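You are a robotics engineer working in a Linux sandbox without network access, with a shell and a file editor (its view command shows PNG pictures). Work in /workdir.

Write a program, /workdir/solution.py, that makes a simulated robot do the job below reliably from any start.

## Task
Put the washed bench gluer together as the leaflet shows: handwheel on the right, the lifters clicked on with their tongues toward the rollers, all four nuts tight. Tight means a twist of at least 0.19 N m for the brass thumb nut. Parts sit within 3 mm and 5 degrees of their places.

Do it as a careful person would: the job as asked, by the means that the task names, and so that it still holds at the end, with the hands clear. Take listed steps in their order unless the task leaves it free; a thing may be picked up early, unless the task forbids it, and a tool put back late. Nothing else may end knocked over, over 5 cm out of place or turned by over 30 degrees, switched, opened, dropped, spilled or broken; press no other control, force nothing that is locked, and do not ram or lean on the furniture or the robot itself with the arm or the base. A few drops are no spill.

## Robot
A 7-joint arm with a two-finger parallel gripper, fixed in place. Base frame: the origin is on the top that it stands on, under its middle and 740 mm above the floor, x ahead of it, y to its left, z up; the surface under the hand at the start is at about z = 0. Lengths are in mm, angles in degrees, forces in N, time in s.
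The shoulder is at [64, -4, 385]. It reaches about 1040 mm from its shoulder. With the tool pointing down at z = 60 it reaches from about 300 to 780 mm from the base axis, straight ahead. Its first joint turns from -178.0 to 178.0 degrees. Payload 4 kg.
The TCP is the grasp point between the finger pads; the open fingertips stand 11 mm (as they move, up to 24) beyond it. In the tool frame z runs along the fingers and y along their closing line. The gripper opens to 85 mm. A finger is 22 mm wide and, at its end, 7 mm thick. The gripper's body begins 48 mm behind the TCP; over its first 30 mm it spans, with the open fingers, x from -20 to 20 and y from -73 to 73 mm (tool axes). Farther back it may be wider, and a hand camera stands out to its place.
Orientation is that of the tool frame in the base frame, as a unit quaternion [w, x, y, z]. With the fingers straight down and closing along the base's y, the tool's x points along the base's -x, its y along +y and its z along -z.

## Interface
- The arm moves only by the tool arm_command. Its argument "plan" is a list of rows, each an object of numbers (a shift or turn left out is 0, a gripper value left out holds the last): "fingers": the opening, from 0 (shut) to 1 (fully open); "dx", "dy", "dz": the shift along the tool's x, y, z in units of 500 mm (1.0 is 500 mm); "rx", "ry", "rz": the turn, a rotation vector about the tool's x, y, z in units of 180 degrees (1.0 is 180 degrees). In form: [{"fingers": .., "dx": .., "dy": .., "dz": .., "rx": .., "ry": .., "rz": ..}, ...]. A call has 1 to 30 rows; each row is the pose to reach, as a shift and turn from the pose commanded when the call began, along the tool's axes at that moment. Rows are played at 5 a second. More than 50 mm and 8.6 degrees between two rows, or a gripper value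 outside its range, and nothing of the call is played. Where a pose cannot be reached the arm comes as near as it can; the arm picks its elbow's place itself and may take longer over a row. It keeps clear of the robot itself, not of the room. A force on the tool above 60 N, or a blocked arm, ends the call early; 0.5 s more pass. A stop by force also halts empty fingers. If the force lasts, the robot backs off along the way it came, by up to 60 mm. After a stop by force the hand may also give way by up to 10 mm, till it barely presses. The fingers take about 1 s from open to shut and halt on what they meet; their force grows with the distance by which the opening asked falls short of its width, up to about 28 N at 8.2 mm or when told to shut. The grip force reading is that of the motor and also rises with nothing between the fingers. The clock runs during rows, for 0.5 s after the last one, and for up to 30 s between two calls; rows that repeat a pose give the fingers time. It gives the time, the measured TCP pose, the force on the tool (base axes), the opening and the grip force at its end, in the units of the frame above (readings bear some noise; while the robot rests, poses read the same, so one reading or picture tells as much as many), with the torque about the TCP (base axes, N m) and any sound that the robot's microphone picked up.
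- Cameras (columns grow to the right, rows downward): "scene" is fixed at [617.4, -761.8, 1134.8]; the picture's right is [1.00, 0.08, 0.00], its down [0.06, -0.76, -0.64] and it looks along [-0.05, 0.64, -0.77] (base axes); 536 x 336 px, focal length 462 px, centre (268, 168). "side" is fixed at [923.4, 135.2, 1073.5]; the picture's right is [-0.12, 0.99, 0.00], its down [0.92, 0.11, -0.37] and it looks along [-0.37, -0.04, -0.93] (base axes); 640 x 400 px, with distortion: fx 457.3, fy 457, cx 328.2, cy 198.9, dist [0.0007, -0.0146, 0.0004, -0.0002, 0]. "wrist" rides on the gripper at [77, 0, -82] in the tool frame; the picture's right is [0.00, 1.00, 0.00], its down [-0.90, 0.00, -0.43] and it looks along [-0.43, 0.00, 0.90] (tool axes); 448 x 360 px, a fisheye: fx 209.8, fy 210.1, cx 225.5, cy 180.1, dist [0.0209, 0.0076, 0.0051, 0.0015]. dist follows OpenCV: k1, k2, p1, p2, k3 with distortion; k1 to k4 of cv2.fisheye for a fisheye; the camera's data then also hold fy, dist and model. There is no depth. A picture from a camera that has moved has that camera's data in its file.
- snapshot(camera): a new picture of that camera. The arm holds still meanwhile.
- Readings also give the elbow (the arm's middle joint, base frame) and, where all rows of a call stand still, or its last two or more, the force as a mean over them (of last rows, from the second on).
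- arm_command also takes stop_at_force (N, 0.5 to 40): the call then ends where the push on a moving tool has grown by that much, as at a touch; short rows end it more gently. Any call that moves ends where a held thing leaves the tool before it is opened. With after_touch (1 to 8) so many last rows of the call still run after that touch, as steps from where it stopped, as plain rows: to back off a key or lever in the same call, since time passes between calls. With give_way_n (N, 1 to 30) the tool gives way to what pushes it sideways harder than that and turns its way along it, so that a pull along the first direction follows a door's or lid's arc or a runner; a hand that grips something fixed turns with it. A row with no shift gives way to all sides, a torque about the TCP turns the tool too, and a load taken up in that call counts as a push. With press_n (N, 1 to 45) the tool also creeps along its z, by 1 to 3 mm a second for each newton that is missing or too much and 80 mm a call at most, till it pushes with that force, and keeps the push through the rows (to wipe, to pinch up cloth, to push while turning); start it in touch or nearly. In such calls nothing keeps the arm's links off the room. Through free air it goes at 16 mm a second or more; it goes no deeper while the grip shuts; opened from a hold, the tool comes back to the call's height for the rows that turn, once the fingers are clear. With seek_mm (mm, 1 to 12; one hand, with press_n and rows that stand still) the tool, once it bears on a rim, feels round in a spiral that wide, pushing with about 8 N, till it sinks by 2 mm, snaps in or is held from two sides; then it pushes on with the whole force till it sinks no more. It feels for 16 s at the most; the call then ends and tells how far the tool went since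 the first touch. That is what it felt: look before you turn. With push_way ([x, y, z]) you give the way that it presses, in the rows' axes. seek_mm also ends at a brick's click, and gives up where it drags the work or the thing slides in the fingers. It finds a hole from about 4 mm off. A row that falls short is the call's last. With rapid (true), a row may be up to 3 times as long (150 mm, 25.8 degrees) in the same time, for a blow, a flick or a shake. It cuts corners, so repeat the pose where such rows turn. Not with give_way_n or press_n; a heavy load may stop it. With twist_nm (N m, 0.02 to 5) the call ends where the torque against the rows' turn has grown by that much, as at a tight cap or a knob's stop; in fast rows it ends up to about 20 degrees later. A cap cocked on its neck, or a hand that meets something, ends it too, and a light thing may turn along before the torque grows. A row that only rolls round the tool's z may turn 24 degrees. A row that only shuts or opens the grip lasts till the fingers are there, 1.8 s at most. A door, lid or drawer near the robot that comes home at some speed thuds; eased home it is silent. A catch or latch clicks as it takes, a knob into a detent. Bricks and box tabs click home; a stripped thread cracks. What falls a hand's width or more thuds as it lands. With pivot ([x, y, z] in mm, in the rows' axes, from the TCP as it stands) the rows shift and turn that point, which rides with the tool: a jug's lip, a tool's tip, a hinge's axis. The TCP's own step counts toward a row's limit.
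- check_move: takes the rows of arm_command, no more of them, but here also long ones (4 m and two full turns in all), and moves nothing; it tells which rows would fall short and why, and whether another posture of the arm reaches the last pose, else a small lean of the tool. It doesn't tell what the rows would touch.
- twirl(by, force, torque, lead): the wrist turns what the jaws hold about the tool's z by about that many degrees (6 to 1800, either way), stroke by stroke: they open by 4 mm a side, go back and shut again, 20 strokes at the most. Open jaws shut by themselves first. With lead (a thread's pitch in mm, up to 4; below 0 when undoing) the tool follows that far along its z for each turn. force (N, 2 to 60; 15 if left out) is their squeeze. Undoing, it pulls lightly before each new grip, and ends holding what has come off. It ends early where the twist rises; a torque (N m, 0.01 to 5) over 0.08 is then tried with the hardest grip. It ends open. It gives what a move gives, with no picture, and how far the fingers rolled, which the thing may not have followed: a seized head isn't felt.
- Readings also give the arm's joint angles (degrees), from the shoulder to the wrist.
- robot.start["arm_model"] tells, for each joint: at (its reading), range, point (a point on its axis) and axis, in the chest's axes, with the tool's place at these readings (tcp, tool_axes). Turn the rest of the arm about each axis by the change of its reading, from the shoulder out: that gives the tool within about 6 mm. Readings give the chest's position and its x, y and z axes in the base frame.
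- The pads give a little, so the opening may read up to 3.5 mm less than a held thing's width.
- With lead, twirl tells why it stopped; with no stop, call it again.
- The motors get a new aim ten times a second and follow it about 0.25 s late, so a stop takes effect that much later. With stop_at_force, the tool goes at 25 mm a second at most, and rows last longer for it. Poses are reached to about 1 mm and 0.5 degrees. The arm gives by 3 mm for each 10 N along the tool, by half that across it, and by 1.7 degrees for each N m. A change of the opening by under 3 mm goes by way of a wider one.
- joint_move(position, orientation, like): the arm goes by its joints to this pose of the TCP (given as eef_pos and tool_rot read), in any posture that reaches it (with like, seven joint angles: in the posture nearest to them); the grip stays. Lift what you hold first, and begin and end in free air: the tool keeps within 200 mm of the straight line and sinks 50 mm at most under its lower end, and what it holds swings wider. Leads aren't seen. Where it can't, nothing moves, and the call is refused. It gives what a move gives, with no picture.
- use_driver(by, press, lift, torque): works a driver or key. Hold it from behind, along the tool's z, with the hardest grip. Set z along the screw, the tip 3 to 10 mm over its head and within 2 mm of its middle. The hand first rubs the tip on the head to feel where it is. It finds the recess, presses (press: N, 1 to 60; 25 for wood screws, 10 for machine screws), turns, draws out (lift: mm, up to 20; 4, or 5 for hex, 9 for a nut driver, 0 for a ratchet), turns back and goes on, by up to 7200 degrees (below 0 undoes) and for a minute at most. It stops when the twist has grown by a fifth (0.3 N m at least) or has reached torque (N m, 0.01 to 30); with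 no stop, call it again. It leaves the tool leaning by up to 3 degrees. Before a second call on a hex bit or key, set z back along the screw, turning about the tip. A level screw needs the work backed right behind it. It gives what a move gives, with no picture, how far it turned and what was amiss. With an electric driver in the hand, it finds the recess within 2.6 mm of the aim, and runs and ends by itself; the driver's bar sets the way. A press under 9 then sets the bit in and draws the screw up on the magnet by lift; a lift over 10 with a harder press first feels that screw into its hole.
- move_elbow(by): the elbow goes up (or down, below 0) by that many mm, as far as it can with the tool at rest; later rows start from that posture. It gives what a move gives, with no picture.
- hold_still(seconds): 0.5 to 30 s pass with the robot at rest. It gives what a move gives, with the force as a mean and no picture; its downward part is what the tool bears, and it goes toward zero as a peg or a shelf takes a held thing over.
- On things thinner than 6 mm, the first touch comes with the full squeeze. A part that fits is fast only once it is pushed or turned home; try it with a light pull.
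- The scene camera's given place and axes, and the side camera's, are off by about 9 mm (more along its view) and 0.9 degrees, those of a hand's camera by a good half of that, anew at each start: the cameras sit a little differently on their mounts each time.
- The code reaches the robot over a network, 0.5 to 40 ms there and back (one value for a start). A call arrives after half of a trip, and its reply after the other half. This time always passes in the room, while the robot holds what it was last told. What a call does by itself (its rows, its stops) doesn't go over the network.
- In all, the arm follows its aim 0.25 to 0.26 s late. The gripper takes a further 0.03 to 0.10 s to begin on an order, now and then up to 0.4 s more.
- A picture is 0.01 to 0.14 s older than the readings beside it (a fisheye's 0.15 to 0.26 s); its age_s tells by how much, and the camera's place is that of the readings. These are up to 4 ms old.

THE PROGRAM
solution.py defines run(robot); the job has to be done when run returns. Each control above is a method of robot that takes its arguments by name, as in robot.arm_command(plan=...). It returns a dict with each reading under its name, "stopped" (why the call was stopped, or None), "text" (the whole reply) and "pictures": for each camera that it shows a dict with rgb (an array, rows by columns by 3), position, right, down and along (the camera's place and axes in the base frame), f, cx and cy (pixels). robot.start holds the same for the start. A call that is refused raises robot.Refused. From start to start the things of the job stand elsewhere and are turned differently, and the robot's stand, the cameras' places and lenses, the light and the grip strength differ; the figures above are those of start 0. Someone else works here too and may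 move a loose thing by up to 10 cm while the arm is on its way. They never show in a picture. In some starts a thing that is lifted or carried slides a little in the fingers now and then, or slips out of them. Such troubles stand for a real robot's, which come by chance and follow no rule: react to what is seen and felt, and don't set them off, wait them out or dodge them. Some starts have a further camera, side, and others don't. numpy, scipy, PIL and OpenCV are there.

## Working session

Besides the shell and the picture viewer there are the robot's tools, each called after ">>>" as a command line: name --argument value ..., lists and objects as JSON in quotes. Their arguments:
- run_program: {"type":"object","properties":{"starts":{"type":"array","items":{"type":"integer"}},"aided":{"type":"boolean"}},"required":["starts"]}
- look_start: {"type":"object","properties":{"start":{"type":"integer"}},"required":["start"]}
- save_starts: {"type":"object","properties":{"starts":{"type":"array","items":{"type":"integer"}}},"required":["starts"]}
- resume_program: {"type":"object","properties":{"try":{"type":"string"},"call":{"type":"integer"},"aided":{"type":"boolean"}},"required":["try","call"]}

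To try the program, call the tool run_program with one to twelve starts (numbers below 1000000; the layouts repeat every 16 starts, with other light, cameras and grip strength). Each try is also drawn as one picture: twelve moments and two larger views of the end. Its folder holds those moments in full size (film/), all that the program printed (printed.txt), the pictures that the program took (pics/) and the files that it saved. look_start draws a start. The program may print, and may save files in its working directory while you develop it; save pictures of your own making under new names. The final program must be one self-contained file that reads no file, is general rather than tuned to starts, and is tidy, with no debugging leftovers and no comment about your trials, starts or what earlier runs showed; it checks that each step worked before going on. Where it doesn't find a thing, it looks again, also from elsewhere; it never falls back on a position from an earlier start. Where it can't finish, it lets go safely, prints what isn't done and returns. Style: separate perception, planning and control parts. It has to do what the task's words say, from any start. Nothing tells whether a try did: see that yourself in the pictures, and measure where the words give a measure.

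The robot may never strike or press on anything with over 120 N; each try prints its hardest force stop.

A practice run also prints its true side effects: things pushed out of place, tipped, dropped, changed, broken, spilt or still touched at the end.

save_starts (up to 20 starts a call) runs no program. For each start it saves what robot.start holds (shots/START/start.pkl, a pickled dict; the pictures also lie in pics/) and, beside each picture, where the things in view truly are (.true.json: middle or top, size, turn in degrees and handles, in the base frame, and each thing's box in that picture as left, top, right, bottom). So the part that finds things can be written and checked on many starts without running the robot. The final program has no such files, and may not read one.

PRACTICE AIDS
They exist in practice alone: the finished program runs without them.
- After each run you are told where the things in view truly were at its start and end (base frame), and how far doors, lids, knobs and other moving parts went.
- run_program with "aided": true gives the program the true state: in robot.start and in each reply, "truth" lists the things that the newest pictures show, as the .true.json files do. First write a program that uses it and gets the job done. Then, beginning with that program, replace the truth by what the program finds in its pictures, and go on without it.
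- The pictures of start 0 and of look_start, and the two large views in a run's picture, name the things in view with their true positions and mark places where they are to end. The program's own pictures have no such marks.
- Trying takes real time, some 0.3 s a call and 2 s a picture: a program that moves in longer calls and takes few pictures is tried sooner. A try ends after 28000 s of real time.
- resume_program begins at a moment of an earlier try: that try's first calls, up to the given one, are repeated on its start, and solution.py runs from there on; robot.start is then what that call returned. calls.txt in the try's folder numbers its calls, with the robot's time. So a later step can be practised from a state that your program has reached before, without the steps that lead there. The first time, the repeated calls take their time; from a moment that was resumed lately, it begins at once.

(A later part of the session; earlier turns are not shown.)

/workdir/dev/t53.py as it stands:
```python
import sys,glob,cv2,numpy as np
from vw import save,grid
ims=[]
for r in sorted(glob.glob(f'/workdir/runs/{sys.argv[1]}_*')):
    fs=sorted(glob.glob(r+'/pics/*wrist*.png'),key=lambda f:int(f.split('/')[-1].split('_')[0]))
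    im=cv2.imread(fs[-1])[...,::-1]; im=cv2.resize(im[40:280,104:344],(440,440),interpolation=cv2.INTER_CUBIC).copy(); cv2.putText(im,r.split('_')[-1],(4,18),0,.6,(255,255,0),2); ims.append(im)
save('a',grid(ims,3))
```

View /workdir/v/a.png

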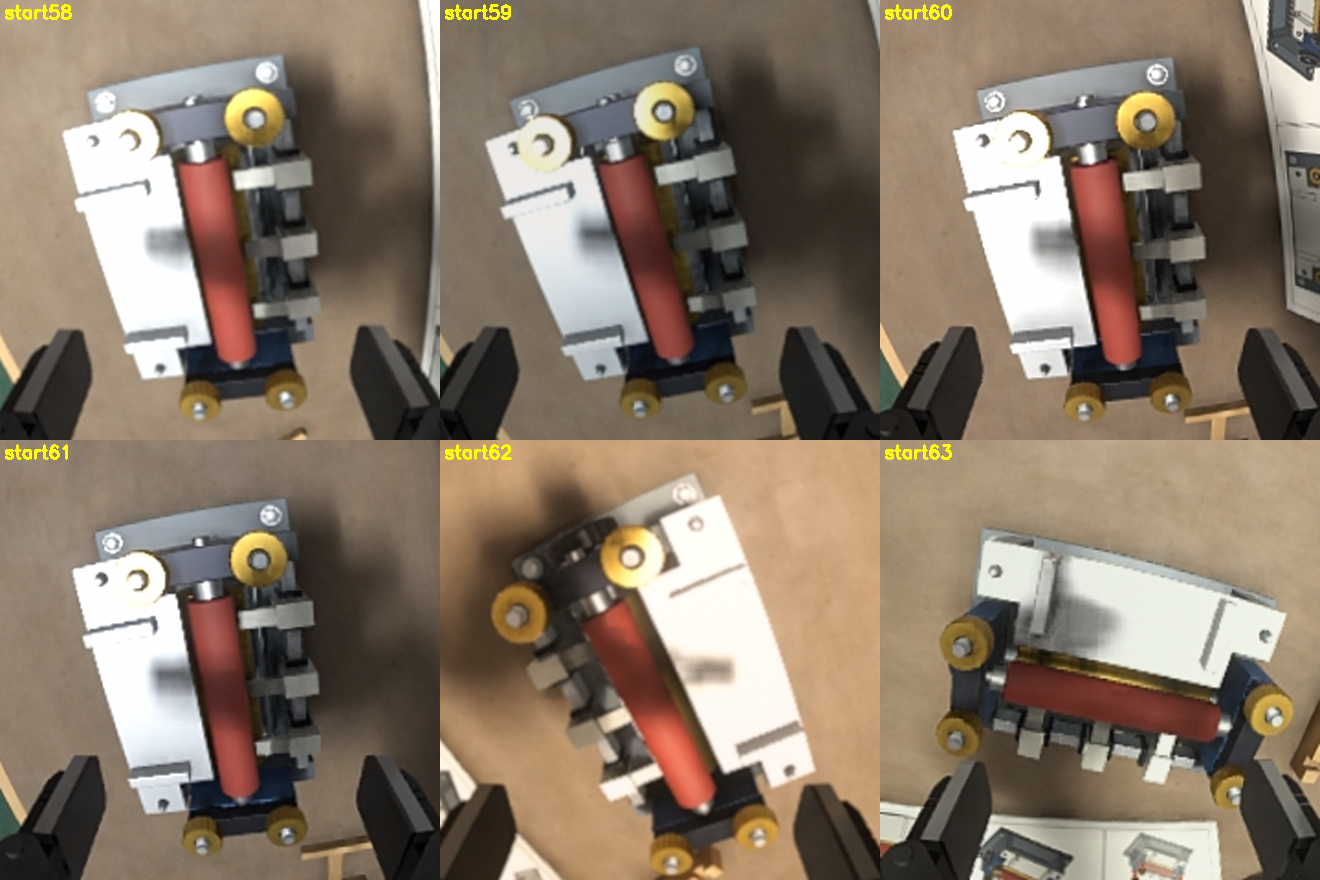

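>>> run_program --starts '[64,65,66,67,68,69]'

```text
start 64: the program ran to its end; ended at 2329 s after 1023 calls; force stops 0; side effects: none; picture: runs/044_start64/film.png
truly, at the start (base frame, mm): glue trough middle [304.0, -152.0, 14.0], turned 72.0 degrees; brass glue roller middle [301.0, 37.0, 25.0], turned -30.0 degrees; rubber feed roller middle [236.0, 68.0, 24.0], turned -30.0 degrees; blue bearing block middle [668.0, 143.0, 17.0], turned -53.0 degrees; black top strap middle [774.0, 415.0, 6.0], turned 153.0 degrees; blue bearing block middle [717.0, 260.0, 17.0], turned -38.0 degrees; black top strap middle [588.0, 67.0, 6.0], turned 93.0 degrees; feed table middle [626.0, 447.0, 22.0], turned 53.0 degrees; brass thumb nut middle [661.0, 200.0, 6.0], turned 121.0 degrees; brass thumb nut middle [682.0, 339.0, 6.0], turned 6.0 degrees; brass thumb nut middle [805.0, 226.0, 6.0], turned 138.0 degrees; brass thumb nut middle [814.0, 496.0, 6.0], turned 102.0 degrees; white sheet lifter middle [437.0, -10.0, 12.0], turned 97.0 degrees; white sheet lifter middle [542.0, 95.0, 12.0], turned 135.0 degrees; white sheet lifter middle [752.0, 164.0, 12.0], turned 17.0 degrees; roller rest middle [268.0, 50.0, 14.0], turned 60.0 degrees
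truly, at the end (base frame, mm): glue trough middle [492.0, 195.0, 24.0], turned -135.0 degrees; brass glue roller middle [496.0, 199.0, 48.0], turned -45.0 degrees; rubber feed roller middle [490.0, 195.0, 81.0], turned 135.0 degrees; blue bearing block middle [435.0, 140.0, 69.0], turned -135.0 degrees; black top strap middle [547.0, 250.0, 92.0], turned -136.0 degrees; blue bearing block middle [547.0, 251.0, 69.0], turned -135.0 degrees; black top strap middle [436.0, 140.0, 92.0], turned -136.0 degrees; feed table middle [523.0, 163.0, 73.0], turned 45.0 degrees; brass thumb nut middle [418.0, 158.0, 104.0], turned -44.0 degrees; brass thumb nut middle [565.0, 231.0, 104.0], turned -4.0 degrees; brass thumb nut middle [528.0, 268.0, 104.0], turned 43.0 degrees; brass thumb nut middle [455.0, 121.0, 104.0], turned 25.0 degrees; white sheet lifter middle [467.0, 219.0, 60.0], turned 45.0 degrees; white sheet lifter middle [437.0, 189.0, 60.0], turned 45.0 degrees; white sheet lifter middle [497.0, 249.0, 60.0], turned 44.0 degrees; leaflet middle [316.0, 422.0, 133.0], turned 53.0 degrees
Trying again, as the sheet lifter is no longer where it was.
Trying again, as the fingers missed the sheet lifter.
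The bench gluer is put together.

start 65: the program ran to its end; ended at 2159 s after 982 calls; force stops 0; side effects: none; picture: runs/044_start65/film.png
truly, at the start (base frame, mm): glue trough middle [676.0, 454.0, 14.0], turned -89.0 degrees; brass glue roller middle [609.0, 296.0, 25.0], turned 63.0 degrees; rubber feed roller middle [581.0, 229.0, 24.0], turned 63.0 degrees; blue bearing block middle [510.0, 414.0, 17.0], turned 113.0 degrees; black top strap middle [170.0, 335.0, 6.0], turned 44.0 degrees; blue bearing block middle [-72.0, 358.0, 17.0], turned 25.0 degrees; black top strap middle [0.0, 330.0, 6.0], turned -26.0 degrees; feed table middle [309.0, 221.0, 15.0], turned -168.0 degrees; brass thumb nut middle [341.0, 429.0, 6.0], turned 90.0 degrees; brass thumb nut middle [194.0, 439.0, 6.0], turned 1.0 degrees; brass thumb nut middle [97.0, 427.0, 6.0], turned 109.0 degrees; brass thumb nut middle [59.0, 365.0, 6.0], turned 121.0 degrees; white sheet lifter middle [402.0, 430.0, 12.0], turned 59.0 degrees; white sheet lifter middle [453.0, 475.0, 12.0], turned -80.0 degrees; white sheet lifter middle [270.0, 473.0, 12.0], turned 171.0 degrees; leaflet middle [398.0, 29.0, 133.0], turned 178.0 degrees
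truly, at the end (base frame, mm): glue trough middle [366.0, 310.0, 24.0], turned -179.0 degrees; brass glue roller middle [360.0, 310.0, 48.0], turned 90.0 degrees; rubber feed roller middle [365.0, 310.0, 81.0], turned 90.0 degrees; blue bearing block middle [444.0, 311.0, 69.0], turned 180.0 degrees; black top strap middle [444.0, 310.0, 92.0], turned 180.0 degrees; blue bearing block middle [287.0, 310.0, 69.0], turned 180.0 degrees; black top strap middle [286.0, 310.0, 92.0], turned 0.0 degrees; feed table middle [364.0, 355.0, 73.0], turned 180.0 degrees; brass thumb nut middle [443.0, 284.0, 104.0], turned -13.0 degrees; brass thumb nut middle [287.0, 336.0, 104.0], turned 166.0 degrees; brass thumb nut middle [287.0, 284.0, 104.0], turned 56.0 degrees; brass thumb nut middle [443.0, 336.0, 104.0], turned 0.0 degrees; white sheet lifter middle [365.0, 275.0, 60.0], turned -179.0 degrees; white sheet lifter middle [407.0, 276.0, 60.0], turned -180.0 degrees; white sheet lifter middle [323.0, 276.0, 60.0], turned -180.0 degrees; roller rest middle [596.0, 260.0, 14.0], turned 153.0 degrees
Trying again, as the fingers missed the top strap.
The bench gluer is put together.

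start 66: the program ran to its end; ended at 2165 s after 914 calls; force stops 0; side effects: none; picture: runs/044_start66/film.png
truly, at the start (base frame, mm): glue trough middle [625.0, 415.0, 14.0], turned 178.0 degrees; brass glue roller middle [674.0, 276.0, 25.0], turned 99.0 degrees; rubber feed roller middle [691.0, 206.0, 24.0], turned 99.0 degrees; blue bearing block middle [405.0, 221.0, 17.0], turned -134.0 degrees; black top strap middle [-34.0, 415.0, 6.0], turned 67.0 degrees; blue bearing block middle [15.0, 510.0, 17.0], turned 65.0 degrees; black top strap middle [170.0, 491.0, 6.0], turned 107.0 degrees; feed table middle [149.0, 298.0, 22.0], turned -173.0 degrees; brass thumb nut middle [261.0, 459.0, 6.0], turned -72.0 degrees; brass thumb nut middle [265.0, 518.0, 6.0], turned 176.0 degrees; brass thumb nut middle [148.0, 379.0, 6.0], turned 146.0 degrees; brass thumb nut middle [72.0, 383.0, 6.0], turned -56.0 degrees; white sheet lifter middle [482.0, 445.0, 12.0], turned 159.0 degrees; white sheet lifter middle [411.0, 460.0, 12.0], turned 22.0 degrees; white sheet lifter middle [254.0, 381.0, 12.0], turned 28.0 degrees; leaflet middle [417.0, 30.0, 133.0], turned -171.0 degrees
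truly, at the end (base frame, mm): glue trough middle [416.0, 310.0, 24.0], turned 0.0 degrees; brass glue roller middle [410.0, 310.0, 48.0], turned 90.0 degrees; rubber feed roller middle [414.0, 310.0, 81.0], turned 90.0 degrees; blue bearing block middle [494.0, 311.0, 69.0], turned 180.0 degrees; black top strap middle [337.0, 310.0, 92.0], turned -1.0 degrees; blue bearing block middle [336.0, 310.0, 69.0], turned 180.0 degrees; black top strap middle [494.0, 310.0, 92.0], turned 0.0 degrees; feed table middle [415.0, 355.0, 73.0], turned -180.0 degrees; brass thumb nut middle [493.0, 284.0, 104.0], turned 152.0 degrees; brass thumb nut middle [337.0, 284.0, 104.0], turned 122.0 degrees; brass thumb nut middle [337.0, 336.0, 104.0], turned -13.0 degrees; brass thumb nut middle [493.0, 336.0, 104.0], turned -175.0 degrees; white sheet lifter middle [415.0, 276.0, 60.0], turned -180.0 degrees; white sheet lifter middle [457.0, 276.0, 60.0], turned -180.0 degrees; white sheet lifter middle [373.0, 276.0, 60.0], turned -180.0 degrees; leaflet middle [417.0, 30.0, 133.0], turned -171.0 degrees
The bench gluer is put together.

start 67: the program ran to its end; ended at 2380 s after 1050 calls; force stops 0; side effects: none; picture: runs/044_start67/film.png
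truly, at the start (base frame, mm): glue trough middle [702.0, -228.0, 14.0], turned 142.0 degrees; brass glue roller middle [655.0, -328.0, 25.0], turned 55.0 degrees; rubber feed roller middle [618.0, -390.0, 24.0], turned 55.0 degrees; blue bearing block middle [374.0, -191.0, 17.0], turned 65.0 degrees; black top strap middle [293.0, -47.0, 6.0], turned 162.0 degrees; blue bearing block middle [382.0, 45.0, 17.0], turned 149.0 degrees; black top strap middle [181.0, 201.0, 6.0], turned -73.0 degrees; feed table middle [327.0, 205.0, 10.0], turned -31.0 degrees; brass thumb nut middle [490.0, -10.0, 6.0], turned -52.0 degrees; brass thumb nut middle [465.0, 50.0, 6.0], turned -75.0 degrees; brass thumb nut middle [413.0, 153.0, 6.0], turned 138.0 degrees; brass thumb nut middle [248.0, 120.0, 6.0], turned -97.0 degrees; white sheet lifter middle [614.0, -25.0, 12.0], turned -129.0 degrees; white sheet lifter middle [591.0, -86.0, 12.0], turned -147.0 degrees; white sheet lifter middle [540.0, 34.0, 12.0], turned -5.0 degrees
truly, at the end (base frame, mm): glue trough middle [443.0, -145.0, 24.0], turned 135.0 degrees; brass glue roller middle [438.0, -141.0, 48.0], turned 45.0 degrees; rubber feed roller middle [441.0, -144.0, 81.0], turned 45.0 degrees; blue bearing block middle [498.0, -200.0, 69.0], turned -45.0 degrees; black top strap middle [498.0, -200.0, 92.0], turned 135.0 degrees; blue bearing block middle [386.0, -89.0, 69.0], turned 135.0 degrees; black top strap middle [387.0, -89.0, 92.0], turned -45.0 degrees; feed table middle [473.0, -113.0, 73.0], turned 135.0 degrees; brass thumb nut middle [479.0, -218.0, 104.0], turned 148.0 degrees; brass thumb nut middle [405.0, -71.0, 104.0], turned 164.0 degrees; brass thumb nut middle [516.0, -182.0, 104.0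], turned 70.0 degrees; brass thumb nut middle [368.0, -108.0, 104.0], turned -133.0 degrees; white sheet lifter middle [447.0, -199.0, 60.0], turned 135.0 degrees; white sheet lifter middle [418.0, -169.0, 60.0], turned 135.0 degrees; white sheet lifter middle [388.0, -140.0, 60.0], turned 135.0 degrees; leaflet middle [310.0, -388.0, 133.0], turned 147.0 degrees
Trying again, as the bearing block is not in the fingers as it was taken.
Trying again, as the arm stopped on its way: stopped in row 8: the held thing left the tool; the commanded pose is now the measured one.
The bench gluer is put together.

start 68: the program ran to its end; ended at 2571 s after 1185 calls; force stops 0; side effects: none; picture: runs/044_start68/film.png
truly, at the start (base frame, mm): glue trough middle [385.0, -59.0, 14.0], turned 55.0 degrees; brass glue roller middle [291.0, -11.0, 25.0], turned -49.0 degrees; rubber feed roller middle [239.0, 39.0, 24.0], turned -49.0 degrees; blue bearing block middle [426.0, 295.0, 17.0], turned -43.0 degrees; black top strap middle [721.0, 214.0, 6.0], turned 141.0 degrees; blue bearing block middle [448.0, 258.0, 17.0], turned -31.0 degrees; black top strap middle [778.0, 369.0, 6.0], turned 122.0 degrees; feed table middle [651.0, 401.0, 22.0], turned 12.0 degrees; brass thumb nut middle [627.0, 255.0, 6.0], turned -39.0 degrees; brass thumb nut middle [695.0, 292.0, 6.0], turned -60.0 degrees; brass thumb nut middle [808.0, 229.0, 6.0], turned 14.0 degrees; brass thumb nut middle [839.0, 326.0, 6.0], turned -137.0 degrees; white sheet lifter middle [578.0, -46.0, 12.0], turned 111.0 degrees; white sheet lifter middle [641.0, 199.0, 12.0], turned -7.0 degrees; white sheet lifter middle [651.0, 95.0, 12.0], turned 40.0 degrees; roller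 rest middle [263.0, 11.0, 14.0], turned 41.0 degrees
truly, at the end (base frame, mm): glue trough middle [492.0, 194.0, 24.0], turned 45.0 degrees; brass glue roller middle [496.0, 199.0, 48.0], turned -45.0 degrees; rubber feed roller middle [490.0, 195.0, 81.0], turned -45.0 degrees; blue bearing block middle [436.0, 139.0, 69.0], turned -135.0 degrees; black top strap middle [436.0, 139.0, 92.0], turned -136.0 degrees; blue bearing block middle [547.0, 251.0, 69.0], turned -135.0 degrees; black top strap middle [547.0, 250.0, 92.0], turned 45.0 degrees; feed table middle [523.0, 163.0, 73.0], turned 45.0 degrees; brass thumb nut middle [418.0, 158.0, 104.0], turned -17.0 degrees; brass thumb nut middle [565.0, 231.0, 104.0], turned 168.0 degrees; brass thumb nut middle [528.0, 268.0, 104.0], turned 83.0 degrees; brass thumb nut middle [455.0, 121.0, 104.0], turned -15.0 degrees; white sheet lifter middle [497.0, 249.0, 60.0], turned 45.0 degrees; white sheet lifter middle [437.0, 189.0, 60.0], turned 45.0 degrees; white sheet lifter middle [467.0, 219.0, 60.0], turned 45.0 degrees; leaflet middle [349.0, 448.0, 133.0], turned 38.0 degrees
Trying again, as the feed roller is no longer where it was.
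Trying again, as the arm stopped on its way: stopped in row 11: the held thing left the tool; the commanded pose is now the measured one.
Trying again, as the arm stopped on its way: stopped in row 12: the held thing left the tool; the commanded pose is now the measured one.
Trying again, as the arm stopped on its way: stopped in row 14: the held thing left the tool; the commanded pose is now the measured one.
The bench gluer is put together.

start 69: the program ran to its end; ended at 2262 s after 1048 calls; force stops 0; side effects: none; picture: runs/044_start69/film.png
truly, at the start (base frame, mm): glue trough middle [322.0, -159.0, 14.0], turned -103.0 degrees; brass glue roller middle [321.0, 41.0, 25.0], turned -18.0 degrees; rubber feed roller middle [251.0, 58.0, 24.0], turned -18.0 degrees; blue bearing block middle [475.0, -25.0, 17.0], turned 114.0 degrees; black top strap middle [677.0, 354.0, 6.0], turned 42.0 degrees; blue bearing block middle [861.0, 463.0, 17.0], turned -130.0 degrees; black top strap middle [513.0, 352.0, 6.0], turned -116.0 degrees; feed table middle [708.0, 327.0, 22.0], turned -133.0 degrees; brass thumb nut middle [745.0, 175.0, 6.0], turned -66.0 degrees; brass thumb nut middle [767.0, 292.0, 6.0], turned 43.0 degrees; brass thumb nut middle [644.0, 306.0, 6.0], turned -166.0 degrees; brass thumb nut middle [778.0, 347.0, 6.0], turned 169.0 degrees; white sheet lifter middle [501.0, 51.0, 12.0], turned 168.0 degrees; white sheet lifter middle [656.0, 93.0, 12.0], turned 140.0 degrees; white sheet lifter middle [569.0, 118.0, 12.0], turned -17.0 degrees; leaflet middle [341.0, 437.0, 133.0], turned 43.0 degrees
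truly, at the end (base frame, mm): glue trough middle [493.0, 195.0, 24.0], turned -135.0 degrees; brass glue roller middle [495.0, 197.0, 48.0], turned -45.0 degrees; rubber feed roller middle [490.0, 195.0, 81.0], turned 135.0 degrees; blue bearing block middle [435.0, 140.0, 69.0], turned 45.0 degrees; black top strap middle [547.0, 251.0, 92.0], turned 45.0 degrees; blue bearing block middle [546.0, 250.0, 69.0], turned -135.0 degrees; black top strap middle [436.0, 140.0, 92.0], turned 45.0 degrees; feed table middle [523.0, 164.0, 73.0], turned 45.0 degrees; brass thumb nut middle [565.0, 231.0, 104.0], turned 153.0 degrees; brass thumb nut middle [528.0, 268.0, 104.0], turned 139.0 degrees; brass thumb nut middle [418.0, 158.0, 104.0], turned 77.0 degrees; brass thumb nut middle [455.0, 121.0, 104.0], turned -43.0 degrees; white sheet lifter middle [467.0, 219.0, 60.0], turned 45.0 degrees; white sheet lifter middle [497.0, 249.0, 60.0], turned 45.0 degrees; white sheet lifter middle [437.0, 189.0, 60.0], turned 45.0 degrees; leaflet middle [341.0, 437.0, 133.0], turned 43.0 degrees
Trying again, as the fingers missed the sheet lifter.
Trying again, as the arm stopped on its way: stopped in row 10: the held thing left the tool; the commanded pose is now the measured one.
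Trying again, as the arm stopped on its way: stopped in row 10: the held thing left the tool; the commanded pose is now the measured one.
The bench gluer is put together.
```

```bash
cd /workdir/dev; python t53.py 044; cd ..; cmp solution.py /tmp/final_A.py && cmp solution.py runs/044_start69/solution.py && echo "solution.py is the file that was run"; grep -nE "^\s*#|  # " solution.py; grep -niE "start [0-9]|trial|debug|practice|truth|pickle|open\(|imwrite|todo:" solution.py; grep -n "print(" solution.py
python - <<'E'
import numpy as np
# true end middles: trough, glue roller, feed roller, 2 blocks, 2 straps, table, 3 lifters | 4 nuts | frame yaw
D={64:([492,195,496,199,490,195,435,140,547,251,547,250,436,140,523,163,467,219,437,189,497,249],[418,158,565,231,528,268,455,121],45),
65:([366,310,360,310,365,310,444,311,287,310,444,310,286,310,364,355,365,275,407,276,323,276],[443,284,287,336,287,284,443,336],180),
66:([416,310,410,310,414,310,494,311,336,310,337,310,494,310,415,355,415,276,457,276,373,276],[493,284,337,284,337,336,493,336],180),
67:([443,-145,438,-141,441,-144,498,-200,386,-89,498,-200,387,-89,473,-113,447,-199,418,-169,388,-140],[479,-218,405,-71,516,-182,368,-108],135),
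68:([492,194,496,199,490,195,436,139,547,251,436,139,547,250,523,163,497,249,437,189,467,219],[418,158,565,231,528,268,455,121],45),
69:([493,195,495,197,490,195,435,140,546,250,547,251,436,140,523,164,467,219,497,249,437,189],[565,231,528,268,418,158,455,121],45),
58:([415,311,409,310,415,310,494,310,336,310,494,311,337,310,415,355,415,275,457,276,373,275],[337,336,493,284,337,284,493,336],180),
59:([415,261,410,260,414,260,336,259,494,260,494,260,336,260,415,305,457,225,415,226,373,226],[493,234,337,286,337,234,493,286],180),
60:([416,310,410,310,414,310,494,310,336,310,493,311,337,309,415,355,415,276,373,275,457,276],[493,284,337,336,337,284,493,336],180),
61:([414,310,410,310,416,309,494,309,338,309,336,310,494,310,416,354,373,276,415,276,457,276],[493,284,337,336,337,284,493,336],180),
62:([310,-416,309,-410,309,-414,309,-337,309,-494,310,-494,309,-336,355,-414,275,-373,275,-415,275,-457],[336,-337,284,-493,284,-337,336,-493],90),
63:([422,124,424,127,421,123,476,180,366,68,476,180,365,68,452,92,426,178,396,148,367,119],[347,87,457,197,494,161,384,50],45)}
S=[[(0,0)],[(5.75,0)],[(0,0)]]+[[(78,0),(-78,0)]]*4+[[(0,-44.6)]]+[[(x,34.5) for x in(-42,0,42)]]*3
for s,(p,n,y) in sorted(D.items()):
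    a=np.radians(y); R=np.array([[np.cos(a),-np.sin(a)],[np.sin(a),np.cos(a)]]); q=(np.reshape(p,(-1,2))-np.reshape(n,(-1,2)).mean(0))@R
    print(s,'worst offset %.1f mm'%max(np.linalg.norm(np.subtract(o,v),axis=1).min() for v,o in zip(q,S)),'| glue roller middle %.1f mm to the right'%q[1,0])
E
```

```text
solution.py is the file that was run
87:# ====================================================================== models
347:        self.distinct_lies = len(self.lies) - (spin is Z)  # a disc looks the same upside down
462:# ================================================================== perception
1197:# ==================================================================== planning
1703:# ===================================================================== control
1870:    # Rings of spots to look at, counted from the frame.  With each: half the width and depth of the bench seen by
1871:    # then, and the height that the hand keeps above, as other people's things may stand far out.
2362:                print(f"Trying again, as {trouble}.")
2384:                print(f"Trying again, as {trouble}.")
2422:    print("Not done: " + "; ".join(job.flaws) if job.flaws else "The bench gluer is put together.")
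58 worst offset 1.4 mm | glue roller middle 6.0 mm to the right
59 worst offset 1.4 mm | glue roller middle 5.0 mm to the right
60 worst offset 1.0 mm | glue roller middle 5.0 mm to the right
61 worst offset 1.4 mm | glue roller middle 5.0 mm to the right
62 worst offset 1.4 mm | glue roller middle 5.0 mm to the right
63 worst offset 1.5 mm | glue roller middle 4.8 mm to the right
64 worst offset 1.6 mm | glue roller middle 6.4 mm to the right
65 worst offset 1.4 mm | glue roller middle 5.0 mm to the right
66 worst offset 1.4 mm | glue roller middle 5.0 mm to the right
67 worst offset 1.2 mm | glue roller middle 5.5 mm to the right
68 worst offset 1.6 mm | glue roller middle 6.4 mm to the right
69 worst offset 1.7 mm | glue roller middle 4.2 mm to the right
```

View /workdir/v/a.png

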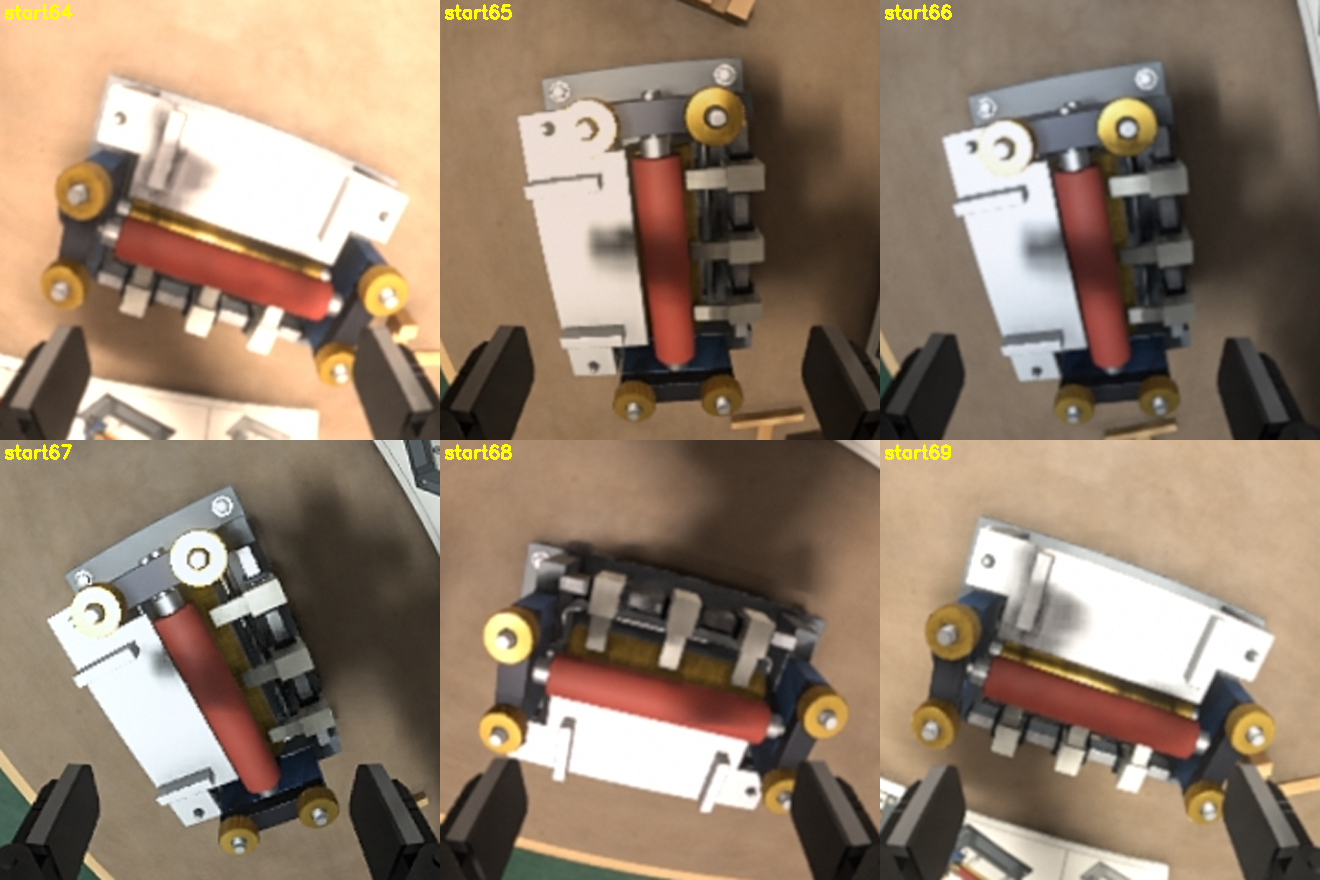

